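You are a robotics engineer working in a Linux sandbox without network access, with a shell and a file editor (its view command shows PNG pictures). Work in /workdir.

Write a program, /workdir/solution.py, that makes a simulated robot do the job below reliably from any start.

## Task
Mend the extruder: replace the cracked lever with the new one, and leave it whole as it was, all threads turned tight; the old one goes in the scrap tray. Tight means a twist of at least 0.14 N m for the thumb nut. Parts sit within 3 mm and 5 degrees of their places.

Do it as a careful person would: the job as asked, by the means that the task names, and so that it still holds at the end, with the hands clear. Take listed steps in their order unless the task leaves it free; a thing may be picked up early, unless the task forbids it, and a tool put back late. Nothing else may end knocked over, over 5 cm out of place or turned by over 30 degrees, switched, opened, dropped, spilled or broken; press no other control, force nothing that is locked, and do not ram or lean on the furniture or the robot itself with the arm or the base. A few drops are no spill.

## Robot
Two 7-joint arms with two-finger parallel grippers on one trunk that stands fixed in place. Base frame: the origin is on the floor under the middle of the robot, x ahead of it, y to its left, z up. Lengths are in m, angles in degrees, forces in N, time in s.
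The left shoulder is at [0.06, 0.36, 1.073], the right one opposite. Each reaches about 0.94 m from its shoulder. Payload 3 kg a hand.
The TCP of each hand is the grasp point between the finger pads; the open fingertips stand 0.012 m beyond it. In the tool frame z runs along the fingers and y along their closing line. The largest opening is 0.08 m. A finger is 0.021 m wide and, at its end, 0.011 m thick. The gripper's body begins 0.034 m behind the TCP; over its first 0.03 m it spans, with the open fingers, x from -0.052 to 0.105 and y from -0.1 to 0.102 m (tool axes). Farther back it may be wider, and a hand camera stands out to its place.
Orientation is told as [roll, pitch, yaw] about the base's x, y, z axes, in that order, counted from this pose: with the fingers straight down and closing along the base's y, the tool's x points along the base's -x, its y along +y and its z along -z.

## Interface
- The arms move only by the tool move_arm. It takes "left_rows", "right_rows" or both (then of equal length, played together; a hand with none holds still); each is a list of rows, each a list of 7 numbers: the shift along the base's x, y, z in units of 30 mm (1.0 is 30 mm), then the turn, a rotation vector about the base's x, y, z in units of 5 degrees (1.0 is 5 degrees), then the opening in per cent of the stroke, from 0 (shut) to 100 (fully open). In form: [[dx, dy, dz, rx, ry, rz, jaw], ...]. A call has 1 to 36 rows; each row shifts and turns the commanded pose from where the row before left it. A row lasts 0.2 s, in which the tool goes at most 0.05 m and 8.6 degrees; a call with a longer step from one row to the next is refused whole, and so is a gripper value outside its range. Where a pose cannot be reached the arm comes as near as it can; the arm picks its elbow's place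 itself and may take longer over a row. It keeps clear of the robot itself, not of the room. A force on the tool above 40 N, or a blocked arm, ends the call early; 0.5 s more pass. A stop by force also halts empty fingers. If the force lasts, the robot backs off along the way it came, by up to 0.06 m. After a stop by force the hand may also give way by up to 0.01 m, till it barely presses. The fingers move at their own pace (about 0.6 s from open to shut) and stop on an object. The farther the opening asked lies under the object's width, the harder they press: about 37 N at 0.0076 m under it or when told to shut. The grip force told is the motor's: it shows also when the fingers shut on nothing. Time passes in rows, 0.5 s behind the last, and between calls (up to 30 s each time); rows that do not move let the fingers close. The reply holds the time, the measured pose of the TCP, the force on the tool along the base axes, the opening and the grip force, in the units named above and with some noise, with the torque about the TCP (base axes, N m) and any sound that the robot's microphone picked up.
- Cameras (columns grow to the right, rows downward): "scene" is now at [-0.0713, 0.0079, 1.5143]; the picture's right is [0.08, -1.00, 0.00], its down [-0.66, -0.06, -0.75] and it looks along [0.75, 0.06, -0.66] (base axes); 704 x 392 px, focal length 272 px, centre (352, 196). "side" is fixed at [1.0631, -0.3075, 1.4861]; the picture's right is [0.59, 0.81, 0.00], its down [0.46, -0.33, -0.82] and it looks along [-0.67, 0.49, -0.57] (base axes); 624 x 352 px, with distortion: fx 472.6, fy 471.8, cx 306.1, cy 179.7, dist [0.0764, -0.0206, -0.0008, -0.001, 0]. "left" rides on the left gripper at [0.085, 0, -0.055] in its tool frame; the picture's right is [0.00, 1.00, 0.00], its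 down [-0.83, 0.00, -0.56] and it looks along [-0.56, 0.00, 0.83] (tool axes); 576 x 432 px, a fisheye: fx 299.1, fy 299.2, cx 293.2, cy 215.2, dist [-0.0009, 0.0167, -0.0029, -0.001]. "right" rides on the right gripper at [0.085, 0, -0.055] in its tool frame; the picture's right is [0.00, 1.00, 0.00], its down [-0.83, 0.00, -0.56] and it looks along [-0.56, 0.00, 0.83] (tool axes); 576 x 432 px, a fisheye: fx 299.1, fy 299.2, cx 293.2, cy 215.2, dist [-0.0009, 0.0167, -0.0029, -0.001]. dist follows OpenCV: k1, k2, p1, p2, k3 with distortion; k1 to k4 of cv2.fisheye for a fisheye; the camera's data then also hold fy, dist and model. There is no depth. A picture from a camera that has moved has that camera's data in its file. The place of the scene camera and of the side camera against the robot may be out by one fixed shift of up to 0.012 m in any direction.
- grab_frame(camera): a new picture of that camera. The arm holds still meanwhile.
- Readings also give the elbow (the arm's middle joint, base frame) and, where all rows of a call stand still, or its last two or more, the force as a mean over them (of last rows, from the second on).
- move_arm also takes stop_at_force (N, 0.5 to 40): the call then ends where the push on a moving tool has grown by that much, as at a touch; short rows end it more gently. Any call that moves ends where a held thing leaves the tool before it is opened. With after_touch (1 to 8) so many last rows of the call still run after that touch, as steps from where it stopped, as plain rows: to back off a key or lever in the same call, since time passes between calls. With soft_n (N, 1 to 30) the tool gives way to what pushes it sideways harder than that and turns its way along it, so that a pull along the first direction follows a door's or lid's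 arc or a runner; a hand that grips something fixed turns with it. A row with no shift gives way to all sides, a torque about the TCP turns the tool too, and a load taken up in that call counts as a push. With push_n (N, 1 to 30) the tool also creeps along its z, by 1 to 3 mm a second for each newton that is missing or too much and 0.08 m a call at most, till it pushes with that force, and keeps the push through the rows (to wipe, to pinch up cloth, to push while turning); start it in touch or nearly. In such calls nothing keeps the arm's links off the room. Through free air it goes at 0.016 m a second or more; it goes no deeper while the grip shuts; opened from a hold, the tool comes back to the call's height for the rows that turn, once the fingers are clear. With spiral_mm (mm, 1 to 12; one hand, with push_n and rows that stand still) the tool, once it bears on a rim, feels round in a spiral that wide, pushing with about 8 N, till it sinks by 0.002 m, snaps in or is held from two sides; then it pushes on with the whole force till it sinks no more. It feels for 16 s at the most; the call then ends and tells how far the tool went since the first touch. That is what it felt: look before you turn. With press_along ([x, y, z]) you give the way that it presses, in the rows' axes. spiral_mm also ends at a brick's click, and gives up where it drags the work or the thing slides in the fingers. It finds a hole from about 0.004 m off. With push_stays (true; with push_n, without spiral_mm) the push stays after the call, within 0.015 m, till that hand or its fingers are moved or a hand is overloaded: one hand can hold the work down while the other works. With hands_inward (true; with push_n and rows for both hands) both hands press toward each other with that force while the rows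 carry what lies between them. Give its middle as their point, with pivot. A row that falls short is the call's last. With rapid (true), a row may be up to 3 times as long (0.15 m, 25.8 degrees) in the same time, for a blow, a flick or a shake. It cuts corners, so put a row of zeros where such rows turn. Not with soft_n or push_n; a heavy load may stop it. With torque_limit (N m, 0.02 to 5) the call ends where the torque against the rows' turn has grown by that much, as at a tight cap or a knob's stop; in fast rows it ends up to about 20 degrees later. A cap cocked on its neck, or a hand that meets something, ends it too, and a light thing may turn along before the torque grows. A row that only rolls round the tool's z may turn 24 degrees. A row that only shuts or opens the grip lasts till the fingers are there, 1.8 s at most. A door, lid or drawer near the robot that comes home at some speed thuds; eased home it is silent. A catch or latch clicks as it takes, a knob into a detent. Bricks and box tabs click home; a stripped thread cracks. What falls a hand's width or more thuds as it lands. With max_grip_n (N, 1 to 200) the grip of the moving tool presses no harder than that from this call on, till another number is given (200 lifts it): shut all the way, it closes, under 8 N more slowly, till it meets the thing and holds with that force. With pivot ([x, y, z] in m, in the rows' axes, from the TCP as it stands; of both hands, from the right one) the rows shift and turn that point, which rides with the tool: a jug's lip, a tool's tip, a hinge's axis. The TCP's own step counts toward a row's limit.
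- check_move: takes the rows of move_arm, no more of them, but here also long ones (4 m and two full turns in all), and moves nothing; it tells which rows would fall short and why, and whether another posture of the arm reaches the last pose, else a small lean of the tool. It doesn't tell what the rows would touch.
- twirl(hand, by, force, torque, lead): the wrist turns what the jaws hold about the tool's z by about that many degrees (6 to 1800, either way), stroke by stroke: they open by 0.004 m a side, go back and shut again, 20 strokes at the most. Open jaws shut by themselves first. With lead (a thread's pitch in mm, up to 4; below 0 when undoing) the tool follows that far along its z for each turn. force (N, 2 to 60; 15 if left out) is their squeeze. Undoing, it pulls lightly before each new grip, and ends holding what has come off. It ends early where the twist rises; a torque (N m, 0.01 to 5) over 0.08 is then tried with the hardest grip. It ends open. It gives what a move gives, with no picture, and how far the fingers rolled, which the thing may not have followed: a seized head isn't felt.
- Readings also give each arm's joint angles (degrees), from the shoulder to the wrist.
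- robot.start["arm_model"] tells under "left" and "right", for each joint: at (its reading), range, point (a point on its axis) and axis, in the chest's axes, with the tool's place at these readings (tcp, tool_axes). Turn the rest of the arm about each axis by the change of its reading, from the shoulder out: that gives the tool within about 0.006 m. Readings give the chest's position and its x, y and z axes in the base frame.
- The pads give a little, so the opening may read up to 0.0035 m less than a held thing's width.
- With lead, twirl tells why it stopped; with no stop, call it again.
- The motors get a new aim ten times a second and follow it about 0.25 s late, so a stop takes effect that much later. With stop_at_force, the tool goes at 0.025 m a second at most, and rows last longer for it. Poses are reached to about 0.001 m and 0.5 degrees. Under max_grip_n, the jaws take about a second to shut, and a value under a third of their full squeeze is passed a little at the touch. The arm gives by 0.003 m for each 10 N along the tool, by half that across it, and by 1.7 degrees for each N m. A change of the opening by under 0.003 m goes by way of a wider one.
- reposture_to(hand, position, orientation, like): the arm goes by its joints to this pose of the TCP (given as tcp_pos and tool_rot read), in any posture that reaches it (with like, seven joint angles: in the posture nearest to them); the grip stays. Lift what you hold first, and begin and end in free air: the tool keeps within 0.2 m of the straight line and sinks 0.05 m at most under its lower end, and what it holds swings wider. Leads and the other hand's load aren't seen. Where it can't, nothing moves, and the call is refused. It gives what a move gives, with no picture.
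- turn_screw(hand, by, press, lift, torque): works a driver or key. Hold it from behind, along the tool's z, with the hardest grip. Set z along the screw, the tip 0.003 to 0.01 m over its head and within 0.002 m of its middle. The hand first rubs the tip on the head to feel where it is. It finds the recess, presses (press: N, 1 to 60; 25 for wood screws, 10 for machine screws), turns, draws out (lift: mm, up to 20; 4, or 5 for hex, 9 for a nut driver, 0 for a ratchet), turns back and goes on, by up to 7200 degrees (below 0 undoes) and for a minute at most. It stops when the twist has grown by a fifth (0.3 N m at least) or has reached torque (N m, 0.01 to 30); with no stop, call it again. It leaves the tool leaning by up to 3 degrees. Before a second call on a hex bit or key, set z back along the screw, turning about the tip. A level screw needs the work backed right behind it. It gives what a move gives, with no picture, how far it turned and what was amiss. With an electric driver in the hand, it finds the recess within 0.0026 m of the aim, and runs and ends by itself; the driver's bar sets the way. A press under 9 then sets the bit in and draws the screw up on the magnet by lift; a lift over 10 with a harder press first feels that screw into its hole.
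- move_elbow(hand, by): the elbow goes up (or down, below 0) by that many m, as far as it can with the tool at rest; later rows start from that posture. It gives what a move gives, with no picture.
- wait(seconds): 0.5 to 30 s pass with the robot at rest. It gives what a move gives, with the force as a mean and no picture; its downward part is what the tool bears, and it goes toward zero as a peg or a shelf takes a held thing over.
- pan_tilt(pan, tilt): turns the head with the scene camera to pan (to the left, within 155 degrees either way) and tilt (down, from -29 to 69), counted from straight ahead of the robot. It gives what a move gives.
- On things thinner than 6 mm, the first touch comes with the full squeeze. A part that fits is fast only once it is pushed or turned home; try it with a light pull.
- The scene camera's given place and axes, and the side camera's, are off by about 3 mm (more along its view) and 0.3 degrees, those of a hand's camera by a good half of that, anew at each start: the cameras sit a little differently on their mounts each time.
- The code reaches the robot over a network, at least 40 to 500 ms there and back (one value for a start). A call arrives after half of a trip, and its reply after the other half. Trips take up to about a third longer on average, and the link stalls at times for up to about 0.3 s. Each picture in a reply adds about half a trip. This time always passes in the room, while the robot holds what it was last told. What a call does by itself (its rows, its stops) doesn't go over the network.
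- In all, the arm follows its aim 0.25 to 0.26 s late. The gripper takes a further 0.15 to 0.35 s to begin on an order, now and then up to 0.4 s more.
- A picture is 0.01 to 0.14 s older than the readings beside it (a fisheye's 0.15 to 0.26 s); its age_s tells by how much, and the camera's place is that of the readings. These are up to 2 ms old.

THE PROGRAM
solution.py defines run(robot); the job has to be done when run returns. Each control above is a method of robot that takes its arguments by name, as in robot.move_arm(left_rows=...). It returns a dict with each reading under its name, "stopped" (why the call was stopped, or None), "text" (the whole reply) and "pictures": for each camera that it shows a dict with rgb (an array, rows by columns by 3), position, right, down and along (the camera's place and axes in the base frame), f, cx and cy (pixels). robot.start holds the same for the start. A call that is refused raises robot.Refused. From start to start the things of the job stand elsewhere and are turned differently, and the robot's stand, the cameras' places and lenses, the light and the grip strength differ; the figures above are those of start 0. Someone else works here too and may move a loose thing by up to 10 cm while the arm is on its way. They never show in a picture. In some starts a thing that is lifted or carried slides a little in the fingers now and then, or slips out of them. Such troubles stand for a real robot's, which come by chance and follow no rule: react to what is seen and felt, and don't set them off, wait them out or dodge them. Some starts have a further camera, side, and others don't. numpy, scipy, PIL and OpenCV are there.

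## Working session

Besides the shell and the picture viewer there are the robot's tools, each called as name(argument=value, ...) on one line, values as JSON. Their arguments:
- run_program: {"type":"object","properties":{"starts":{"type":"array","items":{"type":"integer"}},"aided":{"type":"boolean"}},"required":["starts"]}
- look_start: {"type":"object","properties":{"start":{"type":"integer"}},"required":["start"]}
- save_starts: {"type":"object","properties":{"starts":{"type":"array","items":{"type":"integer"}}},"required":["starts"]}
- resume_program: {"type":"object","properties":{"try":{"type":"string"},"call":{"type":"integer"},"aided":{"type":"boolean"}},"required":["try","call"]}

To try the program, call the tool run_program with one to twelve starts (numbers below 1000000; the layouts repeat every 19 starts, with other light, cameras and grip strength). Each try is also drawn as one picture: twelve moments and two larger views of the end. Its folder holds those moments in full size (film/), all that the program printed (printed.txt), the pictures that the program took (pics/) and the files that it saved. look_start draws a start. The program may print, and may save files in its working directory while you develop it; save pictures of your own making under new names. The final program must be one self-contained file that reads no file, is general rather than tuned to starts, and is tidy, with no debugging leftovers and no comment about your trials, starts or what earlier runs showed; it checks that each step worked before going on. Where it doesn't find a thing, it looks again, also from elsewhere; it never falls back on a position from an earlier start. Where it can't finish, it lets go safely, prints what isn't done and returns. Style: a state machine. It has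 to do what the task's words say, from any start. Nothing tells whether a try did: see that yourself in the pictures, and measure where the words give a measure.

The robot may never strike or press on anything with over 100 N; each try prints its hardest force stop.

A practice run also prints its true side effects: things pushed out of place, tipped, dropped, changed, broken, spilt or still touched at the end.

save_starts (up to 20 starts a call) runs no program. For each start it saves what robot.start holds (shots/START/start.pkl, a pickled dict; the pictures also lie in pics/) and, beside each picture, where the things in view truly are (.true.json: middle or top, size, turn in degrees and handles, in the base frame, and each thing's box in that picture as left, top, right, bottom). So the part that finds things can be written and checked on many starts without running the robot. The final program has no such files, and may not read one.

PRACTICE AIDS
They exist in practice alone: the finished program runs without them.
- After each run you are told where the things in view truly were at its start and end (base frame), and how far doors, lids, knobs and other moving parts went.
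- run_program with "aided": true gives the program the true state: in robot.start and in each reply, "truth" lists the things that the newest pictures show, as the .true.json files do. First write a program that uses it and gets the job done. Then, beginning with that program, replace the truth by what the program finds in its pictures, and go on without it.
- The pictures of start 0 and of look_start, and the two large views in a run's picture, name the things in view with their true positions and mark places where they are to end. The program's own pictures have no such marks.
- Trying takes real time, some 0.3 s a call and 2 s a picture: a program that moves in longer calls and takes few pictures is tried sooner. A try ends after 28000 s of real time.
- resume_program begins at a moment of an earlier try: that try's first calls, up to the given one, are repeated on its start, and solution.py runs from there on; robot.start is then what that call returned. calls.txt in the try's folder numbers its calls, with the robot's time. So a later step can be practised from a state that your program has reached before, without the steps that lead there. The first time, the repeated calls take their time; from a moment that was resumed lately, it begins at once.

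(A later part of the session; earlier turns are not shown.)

run_program(starts=[44,47,63,64], aided=true)

```text
start 44: the program ran to its end; ended at 1553 s after 583 calls; force stops 1, the hardest at 40 N; side effects: none; picture: runs/025_start44/film.png
truly, at the start (base frame, m): new lever middle [0.467, -0.15, 0.906], turned -44.0 degrees; extruder cover middle [0.595, -0.058, 0.975], turned -135.0 degrees; drive gear middle [0.593, -0.055, 0.96], turned -135.0 degrees; thumb nut middle [0.605, -0.025, 0.979], turned -135.0 degrees; thumb nut middle [0.563, -0.068, 0.979], turned -135.0 degrees; cracked lever middle [0.592, -0.08, 0.96], turned -135.0 degrees; scrap tray top [0.602, -0.165, 0.904], turned -138.0 degrees; glass cleaner bottle trigger middle [0.807, -0.523, 1.08], turned to -0.0 degrees (shut 0.0, open 20.0); cleaning cloth middle [0.725, -0.332, 0.901]; scrap tray middle [0.602, -0.165, 0.911], turned -138.0 degrees; glass cleaner bottle middle [0.82, -0.495, 1.012], turned 65.0 degrees; printed cube middle [0.76, -0.173, 0.91], turned 13.0 degrees; printed cube middle [0.803, -0.216, 0.91], turned 50.0 degrees; printed knob middle [0.866, -0.265, 0.913], turned 87.0 degrees; printed block middle [0.884, -0.389, 0.917], turned -135.0 degrees; sanding block middle [0.827, -0.148, 0.915], turned -55.0 degrees
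truly, at the end (base frame, m): new lever middle [0.467, -0.15, 0.906], turned -44.0 degrees; extruder cover middle [0.595, -0.058, 0.975], turned -135.0 degrees; thumb nut middle [0.605, -0.025, 0.979], turned 93.0 degrees; thumb nut middle [0.563, -0.068, 0.979], turned -163.0 degrees; cracked lever middle [0.592, -0.08, 0.96], turned -135.0 degrees; scrap tray top [0.602, -0.165, 0.904], turned -138.0 degrees
truly, parts that move: glass cleaner bottle trigger turns from 0 (shut) to 20 (open) degrees: -0 at the start, -0 to -0 on the way, -0 at the end
DROP #119
  found #140 uv [-154.  -11.    6.] lean 180 
Setback (tighten the thumb nuts): the thumb nut does not come to rest there
  tipped #168 110 -> 90
  tipped #187 110 -> 90
  tipped #225 35 -> 0
DROP #240
  found #261 uv [-235.   22.    7.] lean 88 
  found #286 uv [-218.   17.    6.] lean 180 
  tipped #305 110 -> 90
Setback (tighten the thumb nuts): stopped in row 7 (left hand): the force on the tool changed by as much as wa
  found #330 uv [-135.  -55.   10.] lean 90 
  tipped #349 110 -> 90
  tipped #367 110 -> 90
  tipped #384 110 -> 90
Setback (tighten the thumb nuts): stopped in row 6 (left hand): the force on the tool changed by as much as wa
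  found #410 uv [-134.  -35.   10.] lean 90 
  tipped #429 110 -> 90
  tipped #447 35 -> 0
DROP #461
  found #483 uv [-118.   60.    6.] lean 0 
DROP #497
  found #516 uv [-160.   69.    6.] lean 0 
Setback (tighten the thumb nuts): stopped in row 4 (right hand): the force on the tool changed by as much as w
Setback (tighten the thumb nuts): stopped in row 4 (right hand): the force on the tool changed by as much as w
Not done: put the cracked lever in the scrap tray; fit the new lever; refit the cover; inspect the work

start 47: the program ran to its end; ended at 715 s after 280 calls; force stops 0; side effects: sf nut0 on the floor; picture: runs/025_start47/film.png
truly, at the start (base frame, m): new lever middle [0.58, 0.118, 0.906], turned -108.0 degrees; extruder cover middle [0.631, 0.048, 0.975], turned -135.0 degrees; drive gear middle [0.628, 0.051, 0.96], turned -135.0 degrees; thumb nut middle [0.641, 0.081, 0.979], turned -135.0 degrees; thumb nut middle [0.598, 0.038, 0.979], turned -135.0 degrees; cracked lever middle [0.627, 0.026, 0.96], turned -135.0 degrees; scrap tray top [0.639, -0.075, 0.904], turned -143.0 degrees; cleaning cloth middle [0.76, -0.226, 0.901]; glass cleaner bottle middle [0.856, -0.389, 1.012], turned 65.0 degrees; scrap tray middle [0.639, -0.075, 0.911], turned -143.0 degrees; printed cube middle [0.838, -0.11, 0.91], turned 50.0 degrees; printed cube middle [0.795, -0.067, 0.91], turned 13.0 degrees; printed block middle [0.919, -0.283, 0.917], turned -135.0 degrees; printed knob middle [0.902, -0.159, 0.913], turned 87.0 degrees; wing nut middle [0.979, -0.472, 1.117], turned -128.0 degrees; sanding block middle [0.863, -0.042, 0.915], turned -55.0 degrees
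truly, at the end (base frame, m): new lever middle [0.58, 0.118, 0.906], turned -108.0 degrees; extruder cover middle [0.631, 0.048, 0.975], turned -135.0 degrees; thumb nut middle [0.515, 0.138, 0.006], turned 80.0 degrees; thumb nut middle [0.598, 0.038, 0.979], turned -163.0 degrees; cracked lever middle [0.627, 0.026, 0.96], turned -135.0 degrees; scrap tray top [0.639, -0.075, 0.904], turned -143.0 degrees; printed bracket middle [0.902, 0.025, 0.92], turned -61.0 degrees; printed cube middle [0.795, -0.067, 0.91], turned 13.0 degrees; sanding block middle [0.863, -0.042, 0.915], turned -55.0 degrees; printed gear middle [0.951, 0.074, 0.904], turned -135.0 degrees; scrap tray middle [0.639, -0.075, 0.911], turned -143.0 degrees; printed cube middle [0.838, -0.11, 0.91], turned 50.0 degrees; printed gear middle [0.993, 0.011, 0.904], turned -98.0 degrees; printed bracket middle [0.962, -0.064, 0.92], turned -24.0 degrees; plywood coaster middle [1.039, 0.133, 0.909], turned -133.0 degrees; printed knob middle [0.902, -0.159, 0.913], turned 87.0 degrees
DROP #107
  found #128 uv [166. -94.   6.] lean 180 
  tipped #145 110 -> 90
  tipped #169 110 -> 90
  tipped #205 35 -> 0
DROP #221
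NOT FOUND thumb nut
TIME CAP

start 63: the program ran to its end; ended at 709 s after 287 calls; force stops 0; side effects: none; picture: runs/025_start63/film.png
truly, at the start (base frame, m): new lever middle [0.467, -0.15, 0.906], turned -44.0 degrees; extruder cover middle [0.595, -0.058, 0.975], turned -135.0 degrees; drive gear middle [0.593, -0.055, 0.96], turned -135.0 degrees; thumb nut middle [0.605, -0.025, 0.979], turned -135.0 degrees; thumb nut middle [0.563, -0.068, 0.979], turned -135.0 degrees; cracked lever middle [0.592, -0.08, 0.96], turned -135.0 degrees; scrap tray top [0.602, -0.165, 0.904], turned -138.0 degrees; glass cleaner bottle trigger middle [0.807, -0.523, 1.08], turned to -0.0 degrees (shut 0.0, open 20.0); scrap tray middle [0.602, -0.165, 0.911], turned -138.0 degrees; cleaning cloth middle [0.725, -0.332, 0.901]; printed cube middle [0.76, -0.173, 0.91], turned 13.0 degrees; glass cleaner bottle middle [0.82, -0.495, 1.012], turned 65.0 degrees; printed cube middle [0.803, -0.216, 0.91], turned 50.0 degrees; printed knob middle [0.866, -0.265, 0.913], turned 87.0 degrees; sanding block middle [0.827, -0.148, 0.915], turned -55.0 degrees; printed bracket middle [0.866, -0.081, 0.92], turned -61.0 degrees
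truly, at the end (base frame, m): new lever middle [0.467, -0.15, 0.906], turned -44.0 degrees; extruder cover middle [0.595, -0.058, 0.975], turned -135.0 degrees; drive gear middle [0.593, -0.055, 0.96], turned -135.0 degrees; thumb nut middle [0.651, 0.157, 0.906], turned -99.0 degrees; thumb nut middle [0.563, -0.068, 0.979], turned -166.0 degrees; cracked lever middle [0.592, -0.08, 0.96], turned -135.0 degrees; scrap tray top [0.602, -0.165, 0.904], turned -138.0 degrees; scrap tray middle [0.602, -0.165, 0.911], turned -138.0 degrees; printed cube middle [0.76, -0.173, 0.91], turned 13.0 degrees; cleaning cloth middle [0.725, -0.332, 0.901]
truly, parts that move: glass cleaner bottle trigger turns from 0 (shut) to 20 (open) degrees: -0 at the start, -0 to -0 on the way, -0 at the end
DROP #112
  found #133 uv [-74.  94.  10.] lean 91 
  tipped #153 110 -> 90
  tipped #171 110 -> 90
Setback (tighten the thumb nuts): the thumb nut does not come to rest there
  tipped #201 35 -> 0
DROP #215
NOT FOUND thumb nut
TIME CAP

start 64: the program ran to its end; ended at 2216 s after 548 calls; force stops 0; side effects: sf nut0 is still touched; picture: runs/025_start64/film.png
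truly, at the start (base frame, m): new lever middle [0.711, 0.047, 0.906], turned -43.0 degrees; extruder cover middle [0.631, 0.119, 0.975], turned -135.0 degrees; thumb nut middle [0.641, 0.151, 0.979], turned -135.0 degrees; thumb nut middle [0.598, 0.109, 0.979], turned -135.0 degrees; cracked lever middle [0.627, 0.097, 0.96], turned -135.0 degrees; scrap tray top [0.547, 0.018, 0.904], turned -9.0 degrees; scrap tray middle [0.547, 0.018, 0.911], turned -9.0 degrees; cleaning cloth middle [0.76, -0.155, 0.901]; glass cleaner bottle trigger middle [0.843, -0.346, 1.08], turned to -0.0 degrees (shut 0.0, open 20.0); printed cube middle [0.795, 0.004, 0.91], turned 13.0 degrees; printed cube middle [0.838, -0.039, 0.91], turned 50.0 degrees; glass cleaner bottle middle [0.856, -0.318, 1.012], turned 65.0 degrees; printed knob middle [0.902, -0.088, 0.913], turned 87.0 degrees; sanding block middle [0.863, 0.028, 0.915], turned -55.0 degrees; printed block middle [0.919, -0.212, 0.917], turned -135.0 degrees
truly, at the end (base frame, m): new lever middle [0.711, 0.047, 0.906], turned -43.0 degrees; extruder cover middle [0.631, 0.119, 0.975], turned -135.0 degrees; thumb nut middle [0.697, 0.233, 0.937], turned -29.0 degrees; thumb nut middle [0.598, 0.109, 0.979], turned -152.0 degrees; cracked lever middle [0.627, 0.097, 0.96], turned -135.0 degrees; scrap tray top [0.547, 0.018, 0.904], turned -9.0 degrees; printed bracket middle [0.902, 0.096, 0.92], turned -61.0 degrees; printed cube middle [0.795, 0.004, 0.91], turned 13.0 degrees; sanding block middle [0.863, 0.028, 0.915], turned -55.0 degrees; scrap tray middle [0.547, 0.018, 0.911], turned -9.0 degrees; printed gear middle [0.951, 0.145, 0.904], turned -135.0 degrees; printed cube middle [0.838, -0.039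, 0.91], turned 50.0 degrees; printed gear middle [0.993, 0.082, 0.904], turned -98.0 degrees; printed bracket middle [0.962, 0.007, 0.92], turned -24.0 degrees; plywood coaster middle [1.039, 0.204, 0.909], turned -133.0 degrees; plywood coaster middle [1.039, 0.205, 0.903], turned -139.0 degrees
truly, parts that move: glass cleaner bottle trigger turns from 0 (shut) to 20 (open) degrees: -0 at the start, -0 to -0 on the way, -0 at the end
DROP #104
  found #125 uv [-80. -27.   6.] lean 180 
  tipped #143 110 -> 90
  tipped #162 110 -> 90
  tipped #180 110 -> 90
  tipped #197 110 -> 90
  tipped #215 110 -> 90
  tipped #232 110 -> 90
  tipped #249 110 -> 90
  tipped #266 110 -> 90
  tipped #285 110 -> 90
  tipped #305 110 -> 90
  tipped #324 110 -> 90
  tipped #342 110 -> 90
  tipped #360 110 -> 90
  tipped #378 110 -> 90
  tipped #396 110 -> 90
  tipped #413 110 -> 90
  tipped #431 110 -> 90
  tipped #448 110 -> 90
  tipped #466 110 -> 90
  tipped #484 110 -> 90
  tipped #502 110 -> 90
  tipped #520 110 -> 90
  tipped #537 110 -> 90
TIME CAP
```

```bash
cd /workdir; ls; wc -l src/*; cat dev/build.sh; cat src/00_head.py src/10_geometry.py
```

```text
dev
pics
runs
shots
solution.py
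src
src_bak_ctx4
src_bak_ctx5a
src_bak_ctx6a
start0
v
    8 src/00_head.py
   87 src/10_geometry.py
  166 src/20_shapes.py
  389 src/30_vision.py
  173 src/40_arm.py
  465 src/50_bench.py
  457 src/60_worker.py
  268 src/70_job.py
 2013 total
#!/bin/bash
cd /workdir; cat src/*.py > solution.py
[ "$1" = dev ] && cat dev/hooks.py >> solution.py
[ -n "$2" ] && cat $2 dev/states.py >> solution.py
python3 -c "import ast;ast.parse(open('solution.py').read())" && wc -l solution.py
"""Mends the extruder: the cracked lever goes in the scrap tray and the new one takes its place.

The things are found by fitting their shapes to the hand cameras' pictures. A
state machine undoes the thumb nuts, lifts the cover, swaps the levers, refits
the cover and tightens the nuts. Each step is checked by sight or by feel; one
that did not work is taken up again from what is then seen.
"""

import collections
import enum
import functools
import heapq
import itertools
import math

import cv2
import numpy as np
from scipy import ndimage
from scipy.spatial import ConvexHull
from scipy.spatial.transform import Rotation

MM = 0.001
UP = np.array([0.0, 0.0, 1.0])
FINGERS_DOWN = np.diag([-1.0, 1.0, -1.0, 1.0])


# ---------------------------------------------------------------------------
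# Poses (4 x 4 matrices; lengths in m, angles in degrees)
# ---------------------------------------------------------------------------

def pose(shift=(0, 0, 0), turn=(0, 0, 0)):
    """The pose with this place and this rotation vector."""
    result = np.eye(4)
    result[:3, :3] = cv2.Rodrigues(np.radians(np.array(turn, float)))[0]
    result[:3, 3] = shift
    return result


def flat(x, y, z, yaw=0.0):
    return pose((x, y, z), (0, 0, yaw))


def inverse(frame):
    result = np.eye(4)
    result[:3, :3] = frame[:3, :3].T
    result[:3, 3] = -frame[:3, :3].T @ frame[:3, 3]
    return result


def apply(frame, points):
    return np.asarray(points, float) @ frame[:3, :3].T + frame[:3, 3]


def raised(frame, height):
    return flat(0, 0, height) @ frame


def unit(vectors):
    return vectors / np.maximum(np.linalg.norm(vectors, axis=-1, keepdims=True), 1e-12)


def wrap(angle):
    return (angle + 180) % 360 - 180


def yaw_of(frame):
    return math.degrees(math.atan2(frame[1, 0], frame[0, 0]))


def lean_of(frame):
    return math.degrees(math.acos(np.clip(frame[2, 2], -1, 1)))


def turn_between(start, end):
    """The rotation vector, in base axes, that turns one pose into the other."""
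    return Rotation.from_matrix(end[:3, :3] @ start[:3, :3].T).as_rotvec(degrees=True)


def apart(first, second):
    """The level distance between two poses."""
    return float(np.linalg.norm(first[:2, 3] - second[:2, 3]))


def angle_between(start, end):
    return float(np.linalg.norm(turn_between(start, end)))


def about(point, turn):
    """The motion that turns things about a point."""
    return flat(*point) @ pose(turn=turn) @ flat(*-np.asarray(point))


def ramp(value, low, high):
    return np.clip((value - low) / (high - low), 0, 1)
```

```bash
cd /workdir; cat src/20_shapes.py
```

```text
# ---------------------------------------------------------------------------
# Shapes: every thing is a few upright convex prisms (measures in mm)
# ---------------------------------------------------------------------------

def disc(x, y, radius, corners=24):
    angle = np.arange(corners) * 2 * np.pi / corners
    return np.stack([x + radius * np.cos(angle), y + radius * np.sin(angle)], 1)


def box(x0, x1, y0, y1, radius=0.0):
    """Points whose hull is a rectangle with rounded corners."""
    return np.vstack([disc(x, y, radius, 16) for x in (x0 + radius, x1 - radius) for y in (y0 + radius, y1 - radius)])


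class Solid:
    """One convex piece. Only pieces with a colour are fitted to pictures."""

    colour = None

    def __init__(self, corners):
        self.corners = np.array(corners, float) * MM
        planes = np.unique(ConvexHull(self.corners).equations.round(6), axis=0)
        self.normals, self.offsets = planes[:, :3], -planes[:, 3]

    def entry(self, eyes, rays, margin=0.0):
        """How far each ray goes before it enters the piece, grown by a margin."""
        slope = rays @ self.normals.T
        slope[slope == 0] = 1e-12
        length = (self.offsets + margin - eyes @ self.normals.T) / slope
        near = np.where(slope < 0, length, 0).max(1)
        far = np.where(slope > 0, length, np.inf).min(1)
        return np.where(near < far, near, np.inf)

    def distance(self, points):
        """A lower bound of each point's distance, below zero inside."""
        return (points @ self.normals.T - self.offsets).max(1)

    def room_to(self, other, offset):
        """A lower bound of the distance to another piece, whose pose in this one's axes is given."""
        return max((apply(frame, second.corners) @ first.normals.T - first.offsets).min(0).max()
                   for first, second, frame in ((self, other, offset), (other, self, inverse(offset))))


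class Prism(Solid):
    """An upright piece. A rib shows by its shaded walls.

    Round holes are given by middle and radius. The top face and its holes are smaller by `inset`.
    """

    def __init__(self, outline, z0, z1, colour=None, holes=(), inset=0.0, is_rib=False):
        outline = np.array(outline, float)
        outline = outline[cv2.convexHull(outline.astype(np.float32), returnPoints=False)[:, 0]]
        super().__init__([(x, y, z) for x, y in outline for z in (z0, z1)])
        self.outline, self.z0, self.z1, self.inset = outline * MM, z0 * MM, z1 * MM, inset * MM
        self.colour, self.holes, self.is_rib = colour, np.array(holes, float).reshape(-1, 3) * MM, is_rib
        self.edges = self._sample_edges()

    def _sample_edges(self):
        """Points on the edges, each with the normals of its two faces."""
        samples, sides = [], np.roll(self.outline, -1, 0) - self.outline
        walls = unit(np.c_[sides[:, 1], -sides[:, 0], np.zeros(len(sides))])
        count = max(1, round((self.z1 - self.z0) / (2 * MM)))
        heights = self.z0 + (np.arange(count) + 0.5) / count * (self.z1 - self.z0)
        for index, (corner, side) in enumerate(zip(self.outline, sides)):
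            count = max(1, round(np.linalg.norm(side) / (2 * MM)))
            for share in (np.arange(count) + 0.5) / count:
                x, y = corner + share * side
                samples.append(((x, y, self.z1) - self.inset * walls[index], UP, walls[index]))
                samples.append(((x, y, self.z0), -UP, walls[index]))
            samples += [((*corner, z), walls[index - 1], walls[index]) for z in heights]
        return np.array(samples).transpose(1, 0, 2)

    def shifted(self, x, y, z):
        return Prism(self.outline / MM + (x, y), self.z0 / MM + z, self.z1 / MM + z,
                     self.colour, self.holes / MM + (x, y, 0), self.inset / MM)

    def rims(self, z):
        """Points round the holes in the end at this height, with the ways into the holes."""
        ring = np.c_[disc(0, 0, 1, 16), np.zeros(16)]
        points = [(x, y, z) + (radius - self.inset * (z > self.z0)) * ring for x, y, radius in self.holes]
        return np.reshape(points, (-1, 3)), np.tile(-ring, (len(self.holes), 1))


def corners_of(shape):
    return np.vstack([piece.corners for piece in shape])


def middle_of(shape):
    corners = corners_of(shape)
    return (corners.min(0) + corners.max(0)) / 2


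def standing(shape, turned):
    """The place of a shape, so turned, that touches a level plane over the origin."""
    x, y, _ = apply(turned, middle_of(shape))
    return flat(-x, -y, -apply(turned, corners_of(shape))[:, 2].min()) @ turned


def lying(shape, roll):
    return standing(shape, pose(turn=(roll, 0, 0)))


# The extruder's origin lies on the bench, under the middle of the cover.
STUDS = ((-30, -16), (30, -16))
PIVOT = (-20, 15)
NUT_SEATS = [(*stud, 73) for stud in STUDS]
COVER_SEAT = (0, 0, 67)
LEVER_SEAT = (*PIVOT, 54)
LEAD, THREAD_LENGTH = 0.8 * MM, 3.3 * MM

# Upside down, the cover lies on its rib and one edge, tipped by this angle.
COVER_TIPS = 16.6

FRAME = [
    Prism(box(-55, 55, -45, 45, 5), 0, 6),
    Prism(box(-30, 30, -26, 26), 6, 48),
    Prism(box(-40, 40, -28, 28, 6), 48.3, 54, "green"),
    Prism(box(-37, -10, -2.5, 5.5), 54, 64, "green"),
    Prism(box(-45, -37, -2.5, 5.5), 55, 63),
    Prism(disc(0, -4, 6), 54, 66),
    Prism(box(17, 26, -8, 8), 54, 65),
    Prism(disc(21.5, 23.5, 2, 8), 54, 66),
    Prism(disc(*PIVOT, 2.5, 8), 54, 66),
    *[Prism(disc(*stud, 5.8), 54, 67, "green") for stud in STUDS],
    *[Prism(disc(*stud, 2.3, 8), 67, 78) for stud in STUDS],
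]
COVER = [
    Prism(box(-40, 40, -28, 28, 6), 0, 6, "green", [(0, -4, 7), *[(*stud, 3) for stud in STUDS]]),
    Prism(box(-17.8, 17.8, 8.2, 19.8), 6, 16.8, "green", is_rib=True),
]
NUT = [Prism(disc(0, 0, 10.5, 10), 0, 12, "grey", [(0, 0, 3.05)], inset=0.6)]
NUT_TURNED_OVER = about(middle_of(NUT), (0, 180, 0))
TRAY = [Prism(box(-59.5, 59.5, -37.4, 37.4, 9.2), 4.4, 20.8, "red"), Prism(box(-50, 50, -28, 28), 0, 4)]
TRAY_HALF, TRAY_FLOOR = np.array([60, 37.5]) * MM, 4 * MM
TRAY_WALLS = [Prism(box(*side), 0, 22) for side in (
    (-60, -56, -37, 37), (56, 60, -37, 37), (-60, 60, -37.5, -33.5), (-60, 60, 33.5, 37.5))]


def lever_shape(colour):
    """Hub with its bore, bar and idler bearing; the origin is on the bore's axis."""
    return [Prism(disc(0, 0, 7.3), 0, 12, colour, [(0, 0, 3.1)]),
            Prism([*disc(78, 0, 5.45), (4, 5.45), (4, -5.45)], 0, 12, colour),
            Prism(disc(21, -5.3, 6.3), 3, 9, "grey")]


OLD_LEVER, NEW_LEVER = lever_shape("yellow"), lever_shape("orange")
EXTRUDER = FRAME + [piece.shifted(*seat) for shape, seat in (
    (COVER, COVER_SEAT), (OLD_LEVER, LEVER_SEAT), (NUT, NUT_SEATS[0]), (NUT, NUT_SEATS[1])) for piece in shape]

# The hand, in the tool's axes: its body, its camera and the wrist.
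HAND_BODY = [
    Solid([(side * x, y, z) for side in (1, -1) for x, y, z in (
        (33, -98, -34), (33, 98, -34), (44, -75, -42), (45, 0, -42),
        *[(x, y, z) for z in (-53, -120) for x, y in ((30, -107), (51, -78), (53, 10), (45, 75), (30, 104))])]),
    Prism(box(50, 106, -22, 22), -120, -36),
    Prism(disc(0, 0, 70, 8), -300, -100),
]


@functools.lru_cache(maxsize=None)
def finger_shape(*gaps_mm):
    """The two fingers at an opening, or all the room that they sweep between two."""
    profile = ((0, 12), (0, -9), (8, -34), (27, -34), (27, -22), (13.5, 12))
    return [Solid([(x, side * (gap / 2 + y), z) for gap in gaps_mm for x in (-10.5, 10.5) for y, z in profile])
            for side in (1, -1)]
```

```bash
cd /workdir; cat src/50_bench.py
```

```text
# ---------------------------------------------------------------------------
# What is known of the bench
# ---------------------------------------------------------------------------

# A handle is a place to grip, in the part's axes and in mm: its middle, the closing line, the width
# along it, how far below the middle the fingertips may go, and how far closing may swing the part round.
Handle = collections.namedtuple("Handle", "point across width depth cost swing", defaults=(0, 0))
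X, Y = np.eye(3)[:2]

NUT_HANDLES = [Handle((0, 0, 6), (math.sin(turn), math.cos(turn), 0), 19.5, 4) for turn in np.arange(5) * np.pi / 5]
NUT_HANDLES += [Handle((0, 0, 6), X, 19.5, 4, 2.5)]
COVER_HANDLES = [Handle((0, 14, 11.4), Y, 11.6, 3.4), Handle((0, 14, 11.4), X, 35.6, 3.4, 4)]
COVER_HANDLES += [Handle((along, 0, 3), apply(pose(turn=(tipped, 0, 0)), Y), 55.7, 10, 8 + abs(along) / 25)
                  for along in (0, -22, 22) for tipped in (0, COVER_TIPS)]
LEVER_HANDLES = [Handle((along, 0, 6), across, width, 5, cost, swing)
                 for along, cost, swing in ((72.5, 0, 30), (78, 0.6, 15), (60, 0.3, 45), (50, 0.3, 60), (39, 0.3, 30))
                 for across, width in ((Y, 10.9), (UP, 12))]
LEVER_HANDLES += [Handle((21, -3.1, 6), Y, 17, 5, 2), Handle((0, 0, 6), Y, 14.6, 5, 3), Handle((0, 0, 6), UP, 12, 5, 3)]

# A nut that is set down on its rim, so rolled, tips upright or at least off its top.
NUT_TIPPINGS = (35, -35, 110, -110)

# How far off a guess may be, in mm and degrees, for a part that lies flat and for one that may lean.
LYING, ASKEW = (4, 4, 0.3, 0.3, 0.3, 5), (5, 5, 5, 10, 10, 8)

# A fit of this quality is believed; one of this quality leaves no room for a better one.
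SURE, PLAIN = 0.58, 0.72
SEARCH_RADIUS = 0.28


class Part:
    """A loose thing: it rests somewhere, sits in its seat or is in a hand."""

    def __init__(self, name, shape, area, seats=(), handles=(), rolls=(0,), period=360, key=(0, 0, 0), entry=0):
        self.name, self.shape, self.colour, self.area = name, shape, shape[0].colour, area * MM ** 2
        self.seats, self.handles, self.rolls, self.period = seats, handles, rolls, period
        self.key, self.entry = np.array(key) * MM, entry * MM
        self.middle = middle_of(shape)
        self.rest = self.seat = self.arm = self.held = self.width = None
        self.lost, self.turned, self.tight, self.mishaps = True, 0.0, False, collections.Counter()

    @property
    def place(self):
        return self.arm.tool @ self.held if self.arm else self.rest

    @property
    def centre(self):
        return apply(self.place, self.middle)

    def yaws(self, roll):
        """Yaws at which the part, so rolled, looks different."""
        period = max(self.period, 180) if roll % 180 else self.period
        return np.linspace(0, period, max(4, period // 10), endpoint=False)

    def roll_at(self, place):
        """The roll into which the part would settle from a place."""
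        return max(self.rolls, key=lambda roll: place[2, :3] @ pose(turn=(roll, 0, 0))[2, :3])

    def lies_at(self, place, seat=None):
        self.rest, self.seat, self.arm, self.lost = place, seat, None, False

    def goes_into(self, arm, held, width):
        self.arm, self.held, self.width, self.seat, self.lost, self.tight = arm, held, width, None, False, False

    def lose(self):
        self.rest, self.seat, self.arm, self.lost = self.place, None, None, True


class Bench:
    """The extruder, the loose things and the bare wood between them."""

    def __init__(self, extruder):
        self.nuts = [Part("thumb nut", NUT, 340, NUT_SEATS, NUT_HANDLES, (0, 180, 90, -90), 36, entry=5.5)
                     for _ in STUDS]
        self.cover = Part("cover", COVER, 4900, [COVER_SEAT], COVER_HANDLES, (0, 180 - COVER_TIPS),
                          key=(0, STUDS[0][1], 0), entry=11.5)
        self.old_lever, self.new_lever = (
            Part(name, shape, 1200, [LEVER_SEAT], LEVER_HANDLES, rolls=(0, 180, -90), entry=13)
            for name, shape in (("cracked lever", OLD_LEVER), ("new lever", NEW_LEVER)))
        self.tray = Part("scrap tray", TRAY, 10000, period=180)
        self.parts = [*self.nuts, self.cover, self.old_lever, self.new_lever, self.tray]
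        for part, seat in zip(self.parts, (*NUT_SEATS, COVER_SEAT, LEVER_SEAT)):
            part.seat = seat
        self.put_extruder(extruder)
        self.map = Sheet(extruder[:3, 3], 0.3, 0.004)
        self.seen = np.zeros((self.map.count, self.map.count))
        self.showed = {colour: self.seen.copy() for colour in ("wood", *(part.colour for part in self.parts))}

    def put_extruder(self, place):
        self.extruder, self.level = place, place[2, 3]
        for part in self.parts:
            if part.seat:
                part.lies_at(self.seat_place(part.seat), part.seat)

    def seat_place(self, seat):
        return self.extruder @ flat(*np.array(seat) * MM)

    def in_seat(self, seat):
        return next((part for part in self.parts if part.seat == seat), None)

    def open_seats(self, part):
        return [seat for seat in part.seats if self.in_seat(seat) in (None, part)]

    def seat_at(self, part, place):
        """The seat in which a part sits if it is at this place, or None. A loose nut may sit high."""
        play, marks = THREAD_LENGTH * (part in self.nuts and not part.tight), [part.key, part.middle]
        for seat in self.open_seats(part):
            off = apply(place, marks) - apply(self.seat_place(seat), marks)
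            off[:, 2] -= np.clip(off[:, 2], 0, play)
            if np.linalg.norm(off, axis=1).max() < 2.5 * MM and lean_of(place) < 4:
                return seat
        return None

    def is_aside(self, part):
        """True if a part is known to lie on the bench, off the extruder."""
        return not (part.arm or part.lost) and part.centre[2] < self.level + 0.025

    def scene(self, *without):
        return [(FRAME, self.extruder)] + [(TRAY_WALLS if part is self.tray else part.shape, part.place)
                                           for part in self.parts if not part.lost and part not in without]

    def solid_points(self, *without):
        """Points on the edges of all that a hand could run into."""
        return np.vstack([apply(place, piece.edges[0]) for shape, place in self.scene(*without) for piece in shape])

    def floor_at(self, point):
        in_tray = not self.tray.lost and (np.abs(apply(inverse(self.tray.place), point)[:2]) < TRAY_HALF).all()
        return self.level + TRAY_FLOOR * in_tray

    def settled(self, part, place):
        """The place tipped into the nearest stable posture, and down on the floor if that is near."""
        centre, up = apply(place, part.middle), place[:3, :3] @ pose(turn=(part.roll_at(place), 0, 0))[2, :3]
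        place = about(centre, unit(np.cross(up, UP)) * math.degrees(math.acos(min(up[2], 1)))) @ place
        height = apply(place, corners_of(part.shape))[:, 2].min() - self.floor_at(centre)
        return raised(place, -height * (height < 4.5 * MM))

    def may_lie_at(self, part, place):
        """False for a place that is far off, inside a known thing, or has had the part's colour all along."""
        centre = apply(place, [part.middle])
        if part is not self.tray and part.rest is not None and np.linalg.norm(centre - part.centre) > 0.03:
            share = cv2.blur(self.showed[part.colour] / np.maximum(self.seen, 1), (3, 3))
            if self.map.read(share, centre[None])[0, 0] > 0.35:
                return False
        depth = min(piece.distance(apply(inverse(at), centre))[0] for shape, at in self.scene(part) for piece in shape)
        return depth > -2.5 * MM and apart(flat(*centre[0]), self.extruder) < SEARCH_RADIUS

    def candidates(self, part, picture):
        """The places at which a picture may show a part lying flat, the likeliest first."""
        scene, fits = self.scene(part), []
        sheet = Sheet((*picture.camera[:2, 3], self.level + 1.5 * part.middle[2]), 0.4, 0.002)
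        for patch, roll in itertools.product(patches(picture, part.colour, sheet, part.area, scene, 3)[:5], part.rolls):
            floor = self.level if part is self.tray else self.floor_at(patch)
            for guess in likely_places(picture, part.colour, part.shape, lying(part.shape, roll), patch, floor,
                                       part.yaws(roll), scene, 2):
                fits.append(fit([picture], part.shape, guess, scene, (5, 5, 0.3, 0, 0, 8), reaches=(5, 3, 2)))
        return [entry.place for entry in best_first(fits, 0.25) if self.may_lie_at(part, entry.place)]

    def suspects(self, part, pictures, floor):
        """The places at which pictures from several sides of a point may show a part, however it lies."""
        scene = self.scene(part)
        guesses = [place for picture in pictures for place in self.candidates(part, picture)[:3]]
        guesses += [self.seat_place(seat) for seat in self.open_seats(part)]
        fits = [fit(pictures, part.shape, guess, scene, LYING) for guess in guesses]
        if not best_first(fits, PLAIN):
            guesses += [part.rest] * (part.rest is not None)
            middles = lumps(pictures, part.colour, floor, part.area * 0.02, scene)[:3]
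            for middle, roll in itertools.product(middles, part.rolls):
                guesses += likely_poses(pictures, part.colour, part.shape, middle, roll, part.yaws(roll))
            fits += [fit(pictures, part.shape, guess, scene, ASKEW) for guess in guesses]
        return [entry.place for entry in best_first(fits, 0.4) if self.may_lie_at(part, entry.place)]

    def note_colours(self, picture):
        """Maps the colours that a picture shows between the known things."""
        rows, columns = np.indices(self.seen.shape)
        steep = unit(picture.camera[:3, 3] - self.map.point(columns, rows))[..., 2] > 0.5
        shown = steep * (1 - self.map.hidden(picture, self.scene()))
        self.seen += shown * self.map.throw(picture, np.ones_like(picture.valid))
        for colour, layer in self.showed.items():
            layer += shown * self.map.throw(picture, picture.share[colour])

    def rule_out(self, point):
        cv2.circle(self.showed["wood"], np.round(self.map.cells(point)).astype(int).tolist(), 6, 0, -1)

    def clearance(self, part):
        """A map of the distance to all that is not bare wood, this part aside."""
        taken = self.showed["wood"] < 0.7 * np.maximum(self.seen, 0.5)
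        taken = cv2.blur(taken.astype(np.float32), (3, 3)) > 0.45
        taken[[0, -1]] = taken[:, [0, -1]] = True
        for shape, place in self.scene(part):
            outline = self.map.cells(apply(place, corners_of(shape)))
            taken |= cv2.fillConvexPoly(np.zeros_like(self.seen), cv2.convexHull(outline.round().astype(np.int32)), 1) > 0
        return cv2.distanceTransform((~taken).astype(np.uint8), cv2.DIST_L2, 5) * self.map.cell

    def free_places(self, part, arms, postures=None):
        """Places on bare wood where these arms may set a part down, with their costs; upright ones are best."""
        if postures is None:
            postures = [lying(part.shape, roll) for roll in (0, *NUT_TIPPINGS * (part in self.nuts))]
        clearance = self.clearance(part)
        spots = self.map.point(*np.indices(clearance.shape)[:, ::4, ::4].reshape(2, -1))
        away = np.linalg.norm((spots - self.extruder[:3, 3])[:, :2], axis=1)
        stretch = np.min([np.linalg.norm((spots - arm.shoulder)[:, :2], axis=1) for arm in arms], 0)
        places = []
        for yaw, posture in itertools.product(range(0, 360, 30), postures):
            posture = flat(0, 0, 0, yaw) @ posture
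            outline = apply(posture, np.vstack([piece.edges[0][::9] for piece in part.shape]))
            room = self.map.read(clearance, spots[:, None] + np.vstack([outline, outline / 2])).min(1)
            costs = 10 * away + 4 * ramp(-room, -0.045, -0.012) + 5 * ramp(stretch, 0.7, 0.86) + lean_of(posture) / 5
            places += [(costs[index], flat(*spots[index, :2], self.level) @ posture)
                       for index in np.nonzero((room > 0.012) & (away > 0.08))[0]]
        places.sort(key=lambda entry: entry[0])
        return places[:400] + places[400::5]

    def places_in_tray(self):
        """Places for the cracked lever on the tray's floor, with their costs."""
        lever = self.old_lever
        posture = lying(lever.shape[1:2], lever.roll_at(lever.place))
        posture[:3, 3] += 3.7 * MM * posture[:3, 0]
        return [(abs(turn) / 15, self.tray.place @ flat(0, aside * MM, TRAY_FLOOR, turn) @ half_turn @ posture)
                for half_turn in (np.eye(4), flat(0, 0, 0, 180))
                for turn, aside in ((0, 0), (-12, 7), (-12, -7), (12, 7), (12, -7), (-24, 10), (-24, -10), (24, 10), (24, -10))]

    def in_tray(self, part):
        if part.arm or part.lost or self.tray.lost:
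            return False
        corners = apply(inverse(self.tray.place) @ part.place, corners_of(part.shape))
        return bool((np.abs(corners[:, :2]) < TRAY_HALF).all())


# ---------------------------------------------------------------------------
# Choosing an arm, a grip and a place
# ---------------------------------------------------------------------------

HOVER, TRAVEL_HEIGHT = 0.028, 0.125
FINGERTIP = np.array([(x, y, 12) for x in (-10.5, 10.5) for y in (-1, 1)]) * MM

RELEASE = 6 * MM
MEETING_HEIGHT, DRAG = 0.09, 0.03
CARRY_HEIGHT, CARRY_MARGIN, CARRY_STEP = 0.03, 0.01, 0.018

# The hand may pitch about its closing line. Closing may also roll a lever a little.
PITCHES, SKEWS = (0, 8, -8, 15, -15, 22, -22, 30, -30, 38), (0, 10, -10)

# The fingertips go at least and at most this far beyond a handle's middle.
LEAST_DEPTH, MOST_DEPTH = 1 * MM, 10 * MM

# `tool` is the tool's pose in the part's axes as it closes, `held` the part's in the tool's once it has.
Grip = collections.namedtuple("Grip", "cost tool held width opening handle", defaults=(None, None))
Move = collections.namedtuple("Move", "arm grip place")


def grips_of(part, up, askew):
    """The ways to take a part in whose axes this way is up."""
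    grips, up = [], unit(np.array(up))
    for (number, handle), side in itertools.product(enumerate(part.handles), (1, -1)):
        across, point = side * np.array(handle.across), np.array(handle.point) * MM
        if abs(across @ up) > 0.72 or any(0 < piece.entry(point, up[None])[0] < np.inf for piece in part.shape):
            continue
        along, face = unit(across * (across @ up) - up), unit(UP - across * across[2]) * np.sign(up[2])
        floors = [(up, ((point - corners_of(part.shape)) @ up).max() - 0.5 * MM),
                  (face, handle.depth * MM) if face @ up > 0.75 else (-along, MOST_DEPTH)]
        square = np.eye(4)
        square[:3] = np.c_[np.cross(across, along), across, along, point]
        askews = itertools.product(SKEWS, range(-handle.swing, handle.swing + 1, 15))
        for (skew, swing), pitch in itertools.product(askews if askew and handle.swing else [(0, 0)], PITCHES):
            swung, pitched = about(point, skew * square[:3, 0] + swing * up) @ square, pose(turn=(0, pitch, 0))
            slant = math.radians(abs(swing))
            opening = (handle.width + 21 * math.sin(slant)) / math.cos(slant) + 11 + abs(skew) / 3
            tips = apply(pitched, FINGERTIP * (1, opening / 2 + 13.5, 1))
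            ahead = min(((tips @ swung[:3, :3].T @ normal).min() + depth) / -(normal @ swung[:3, 2])
                        for normal, depth in floors)
            tool = flat(0, 0, max(ahead, LEAST_DEPTH - tips[:, 2].max())) @ pitched
            camera_at_tail = part.handles is LEVER_HANDLES and square[0, 0] > 0
            cost = handle.cost + 10 * abs(across @ up) + 0.5 * camera_at_tail
            cost += 0.8 * (abs(pitch) / 15) ** 1.2 + abs(skew) / 2 + abs(swing) / 10
            grips.append(Grip(cost, swung @ tool, inverse(square @ tool), handle.width * MM, opening * MM, number))
    return grips


def hand_shape(*gaps):
    return HAND_BODY + finger_shape(*[round(gap / MM) for gap in gaps])


def can_share(first, second):
    """True if two hands can have these grips on one part at once, each leaning no more than it can."""
    offset = first.held @ second.tool
    pairs = itertools.product(*[hand_shape(grip.width, grip.width + 2 * RELEASE) for grip in (first, second)])
    return -0.55 < offset[2, 2] < 0.3 and all(own.room_to(other, offset) > 6 * MM for own, other in pairs)


class Planner:
    """Plans the moves of one part on the bench as it is now."""

    def __init__(self, bench, part, arms):
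        """`arms` tells what it costs to use each arm."""
        self.bench, self.part, self.arms = bench, part, arms
        self.solid = bench.solid_points(part)

    def is_clear(self, shape, place, margin, lowest):
        if apply(place, corners_of(shape))[:, 2].min() < self.bench.level + lowest:
            return False
        points = apply(inverse(place), self.solid)
        return all(piece.distance(points).min() > margin for piece in shape)

    def hand_is_clear(self, tool, width, opening, lowest=-3 * MM):
        return (self.is_clear(HAND_BODY, tool, 4 * MM, 6 * MM)
                and self.is_clear(finger_shape(round(width / MM), round(opening / MM)), tool, 0.5 * MM, lowest))

    def can_take(self, place, grip):
        swung = place @ grip.tool @ grip.held
        if not self.hand_is_clear(place @ grip.tool, grip.width, grip.opening, -0.7 * MM):
            return False
        if np.allclose(swung, place):
            return True
        own = apply(inverse(grip.tool), corners_of(self.part.shape))
        return (self.is_clear(self.part.shape, swung, 3 * MM, -np.inf)
                and all(finger.distance(own).min() > 1.5 * MM for finger in finger_shape(round(grip.opening / MM))))

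    def strain(self, arm, tools):
        """The strain at tool poses or at the hovering poses above them, whichever is worse."""
        return np.maximum(arm.strain(tools), arm.strain(raised(tools, HOVER)))

    def holds(self, start):
        """The arms and grips that could take the part at the start, with their costs; None is where it is now."""
        part = self.part
        if start is None and part.arm:
            return [(0, part.arm, Grip(0, None, part.held, part.width))]
        askew = start is None
        start = part.place if start is None else start
        grips, holds = grips_of(part, tuple(start[2, :3].round(2)), askew), []
        for arm, cost in self.arms.items() if grips else ():
            strains = self.strain(arm, start @ np.array([grip.tool for grip in grips]))
            holds += [(cost + grip.cost + strain + 2 * part.mishaps[grip.handle], arm, grip)
                      for grip, strain in zip(grips, strains) if strain < np.inf]
        return sorted(holds, key=lambda hold: hold[0])

    def moves(self, goals, start=None, most_lean=50):
        """The moves to any of the goals with their costs, the cheapest first."""
        places, extras = np.array([place for _, place in goals]), np.array([cost for cost, _ in goals])
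        taken_at, waiting, order = self.part.place if start is None else start, [], itertools.count()
        for cost, arm, grip in self.holds(start) + [(np.inf, None, None)] if goals else ():
            while waiting and waiting[0][0] <= cost + extras.min():
                total, _, move = heapq.heappop(waiting)
                if self.hand_is_clear(move.place @ inverse(move.grip.held), move.grip.width, move.grip.width + RELEASE):
                    yield total, move
            if arm and (grip.tool is None or self.can_take(taken_at, grip)):
                tools = places @ inverse(grip.held)
                totals = cost + extras + self.strain(arm, tools)
                for index in np.nonzero((totals < np.inf) & (-tools[:, 2, 2] > math.cos(math.radians(most_lean))))[0]:
                    heapq.heappush(waiting, (totals[index], next(order), Move(arm, grip, places[index])))

    def direct(self, goals, start=None, most_lean=50):
        return next(self.moves(goals, start, most_lean), (np.inf, None))

    def stopover(self, goals, most_lean=50):
        """The best move to a free place from which the part can go on to a goal, with the cost of both."""
        best, tried = (np.inf, None), set()
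        arms = [self.part.arm] if self.part.arm else self.arms
        for total, move in self.moves(self.bench.free_places(self.part, arms)):
            if total >= best[0] or len(tried) >= (40 if best[1] else 200):
                break
            if move.place.tobytes() not in tried:
                tried.add(move.place.tobytes())
                total += self.direct(goals, move.place, most_lean)[0]
                best = min(best, (total, move), key=lambda entry: entry[0])
        return best

    def as_held(self):
        """The best move that brings the load or the fingertips down on bare wood with the hand upright."""
        part = self.part
        posture = standing(part.shape, FINGERS_DOWN @ part.held)
        sunk = -apply(posture @ inverse(part.held), FINGERTIP)[:, 2].min()
        return self.direct(self.bench.free_places(part, [part.arm], [raised(posture, max(sunk, 0))]))[1]

    def hand_over(self, arms):
        """The moves of two arms by which one passes the part to the other, which can set it down upright."""
        part = self.part
        seconds = [grip for grip in sorted(grips_of(part, tuple(UP), False), key=lambda grip: grip.cost)
                   if abs(grip.tool[2, 1]) < 0.1 and apply(grip.tool, corners_of(HAND_BODY))[:, 2].min() > 6 * MM]
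        spots = np.array([place[:3, 3] for _, place in self.bench.free_places(part, arms)[::40]])
        for _, giver, first in self.holds(None) if len(spots) else ():
            if first.tool is None or self.can_take(part.place, first):
                taker = next(arm for arm in arms if arm is not giver)
                for second in filter(functools.partial(can_share, first), seconds):
                    place = self.meeting_place(spots, giver, inverse(first.held), taker, second.tool)
                    if place is not None:
                        return Move(giver, first, place), Move(taker, second, place)
        return None

    def meeting_place(self, spots, giver, first, taker, second):
        """The part's place over one of the spots at which two hands, so set in its axes, meet most easily."""
        across, up = unit(first[:3, 2] - second[:3, 2]), -unit(first[:3, 2] + second[:3, 2])
        level = inverse(np.r_[np.c_[across, np.cross(up, across), up, first[:3, 3]], [[0, 0, 0, 1]]])
        hanging = min(apply(level @ tool, corners_of(HAND_BODY))[:, 2].min() for tool in (first, second))
        places = np.array([flat(x, y, self.bench.level + MEETING_HEIGHT - hanging, yaw - 90 * giver.sense) @ level
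                           for x, y, _ in spots for yaw in (0, -20, 20)])
        strains = giver.strain(places @ first) + taker.strain(places @ second)
        return places[strains.argmin()] if strains.min() < 1.5 else None

    def drag(self):
        """An arm, a pose with the shut fingertips on the part, and the shift that draws it into the open."""
        part, options = self.part, []
        clearance, back = self.bench.clearance(part), inverse(part.place)
        outline = apply(part.place, np.vstack([piece.edges[0][::5] for piece in part.shape]))
        for way, aside in itertools.product(np.c_[disc(0, 0, 1, 12), np.zeros(12)], (0, 0.004, 0.008, 0.016)):
            above = part.centre + aside * way + UP
            drop = min(piece.entry(apply(back, above), -back[None, :3, 2], 4 * MM)[0] for piece in part.shape)
            room = self.bench.map.read(clearance, outline + np.array([[way], [2 * way]]) * DRAG).mean()
            for yaw, pitch in itertools.product(range(0, 360, 30), (0, 25)) if drop < np.inf else ():
                tip = flat(*above - drop * UP, yaw) @ FINGERS_DOWN @ pose(turn=(0, pitch, 0))
                tool = tip @ flat(0.0105 * (pitch > 0), 0, -0.012)
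                options += [(cost / 4 + arm.strain(tool) + 100 * (aside - room) + pitch / 25, arm, tool, DRAG * way)
                            for arm, cost in self.arms.items()]
        for cost, arm, tool, shift in sorted(options, key=lambda option: option[0]):
            poses = raised(tool, -4 * MM), flat(*shift) @ tool
            if cost < np.inf and all(self.hand_is_clear(stage, 0, 0) for stage in poses):
                return arm, tool, shift
        return None

    def lowest_pose(self, tool):
        """The pose above or below this one at which the hand and its load just clear all things."""
        part, rooms = self.part, []
        for shape, place in ((hand_shape(part.width), tool), (part.shape, tool @ part.held)):
            back = inverse(place)
            below = apply(back, self.solid[::2] - UP)
            rooms += [piece.entry(below, back[None, :3, 2], CARRY_MARGIN).min() - 1 for piece in shape]
            rooms.append(apply(place, corners_of(shape))[:, 2].min() - self.bench.level - CARRY_HEIGHT)
        return raised(tool, -min(rooms))

    def carrying_path(self, target):
        """The way to a tool pose that keeps the load low and turns it where it would come to least harm."""
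        arm, centre = self.part.arm, apply(self.part.held, self.part.middle)
        start, end = apply(arm.tool, centre), apply(target, centre)
        spots = np.linspace(start, end, math.ceil(np.linalg.norm((end - start)[:2]) / CARRY_STEP) + 1)
        turns, clearance = arm.path_to(target, np.inf), self.bench.clearance(self.part)
        top = max(arm.tool[2, 3], target[2, 3])

        @functools.lru_cache(maxsize=None)
        def lowest(spot, turn):
            tool = flat(*spots[spot] - apply(turns[turn], centre)) @ turns[turn]
            return self.lowest_pose(arm.within_reach(raised(tool, top - tool[2, 3])))

        def turning_at(halt):
            steps = [(spot, 0) for spot in range(halt)] + [(halt, turn) for turn in range(len(turns))]
            steps += [(spot, len(turns) - 1) for spot in range(halt + 1, len(spots))]
            return np.array([lowest(*step) for step in steps])

        def risk(tools):
            centres = (tools @ flat(*centre))[:, :3, 3]
            crowded = ramp(-self.bench.map.read(clearance, centres[None])[0], -0.06, 0)
            return ((centres[:, 2] - self.bench.level) * (1 + crowded) + np.isinf(arm.strain(tools))).sum()

        halts = {round(share * (len(spots) - 1)) for share in np.linspace(0, 1, 5)}
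        tools = min(map(turning_at, halts), key=risk)
        heights = ndimage.maximum_filter1d(np.r_[arm.tool[2, 3], tools[:, 2, 3], target[2, 3]], 3)[1:-1]
        tools[:, 2, 3] = np.minimum(np.maximum.accumulate(heights), np.maximum.accumulate(heights[::-1])[::-1])
        path = [arm.tool]
        for tool in [*tools, target]:
            rise = tool[2, 3] - path[-1][2, 3]
            count = math.ceil(abs(rise) / CARRY_STEP)
            path += [raised(path[-1] if rise > 0 else raised(tool, -rise), rise * step / count) for step in range(1, count)]
            path.append(tool)
        return path
```

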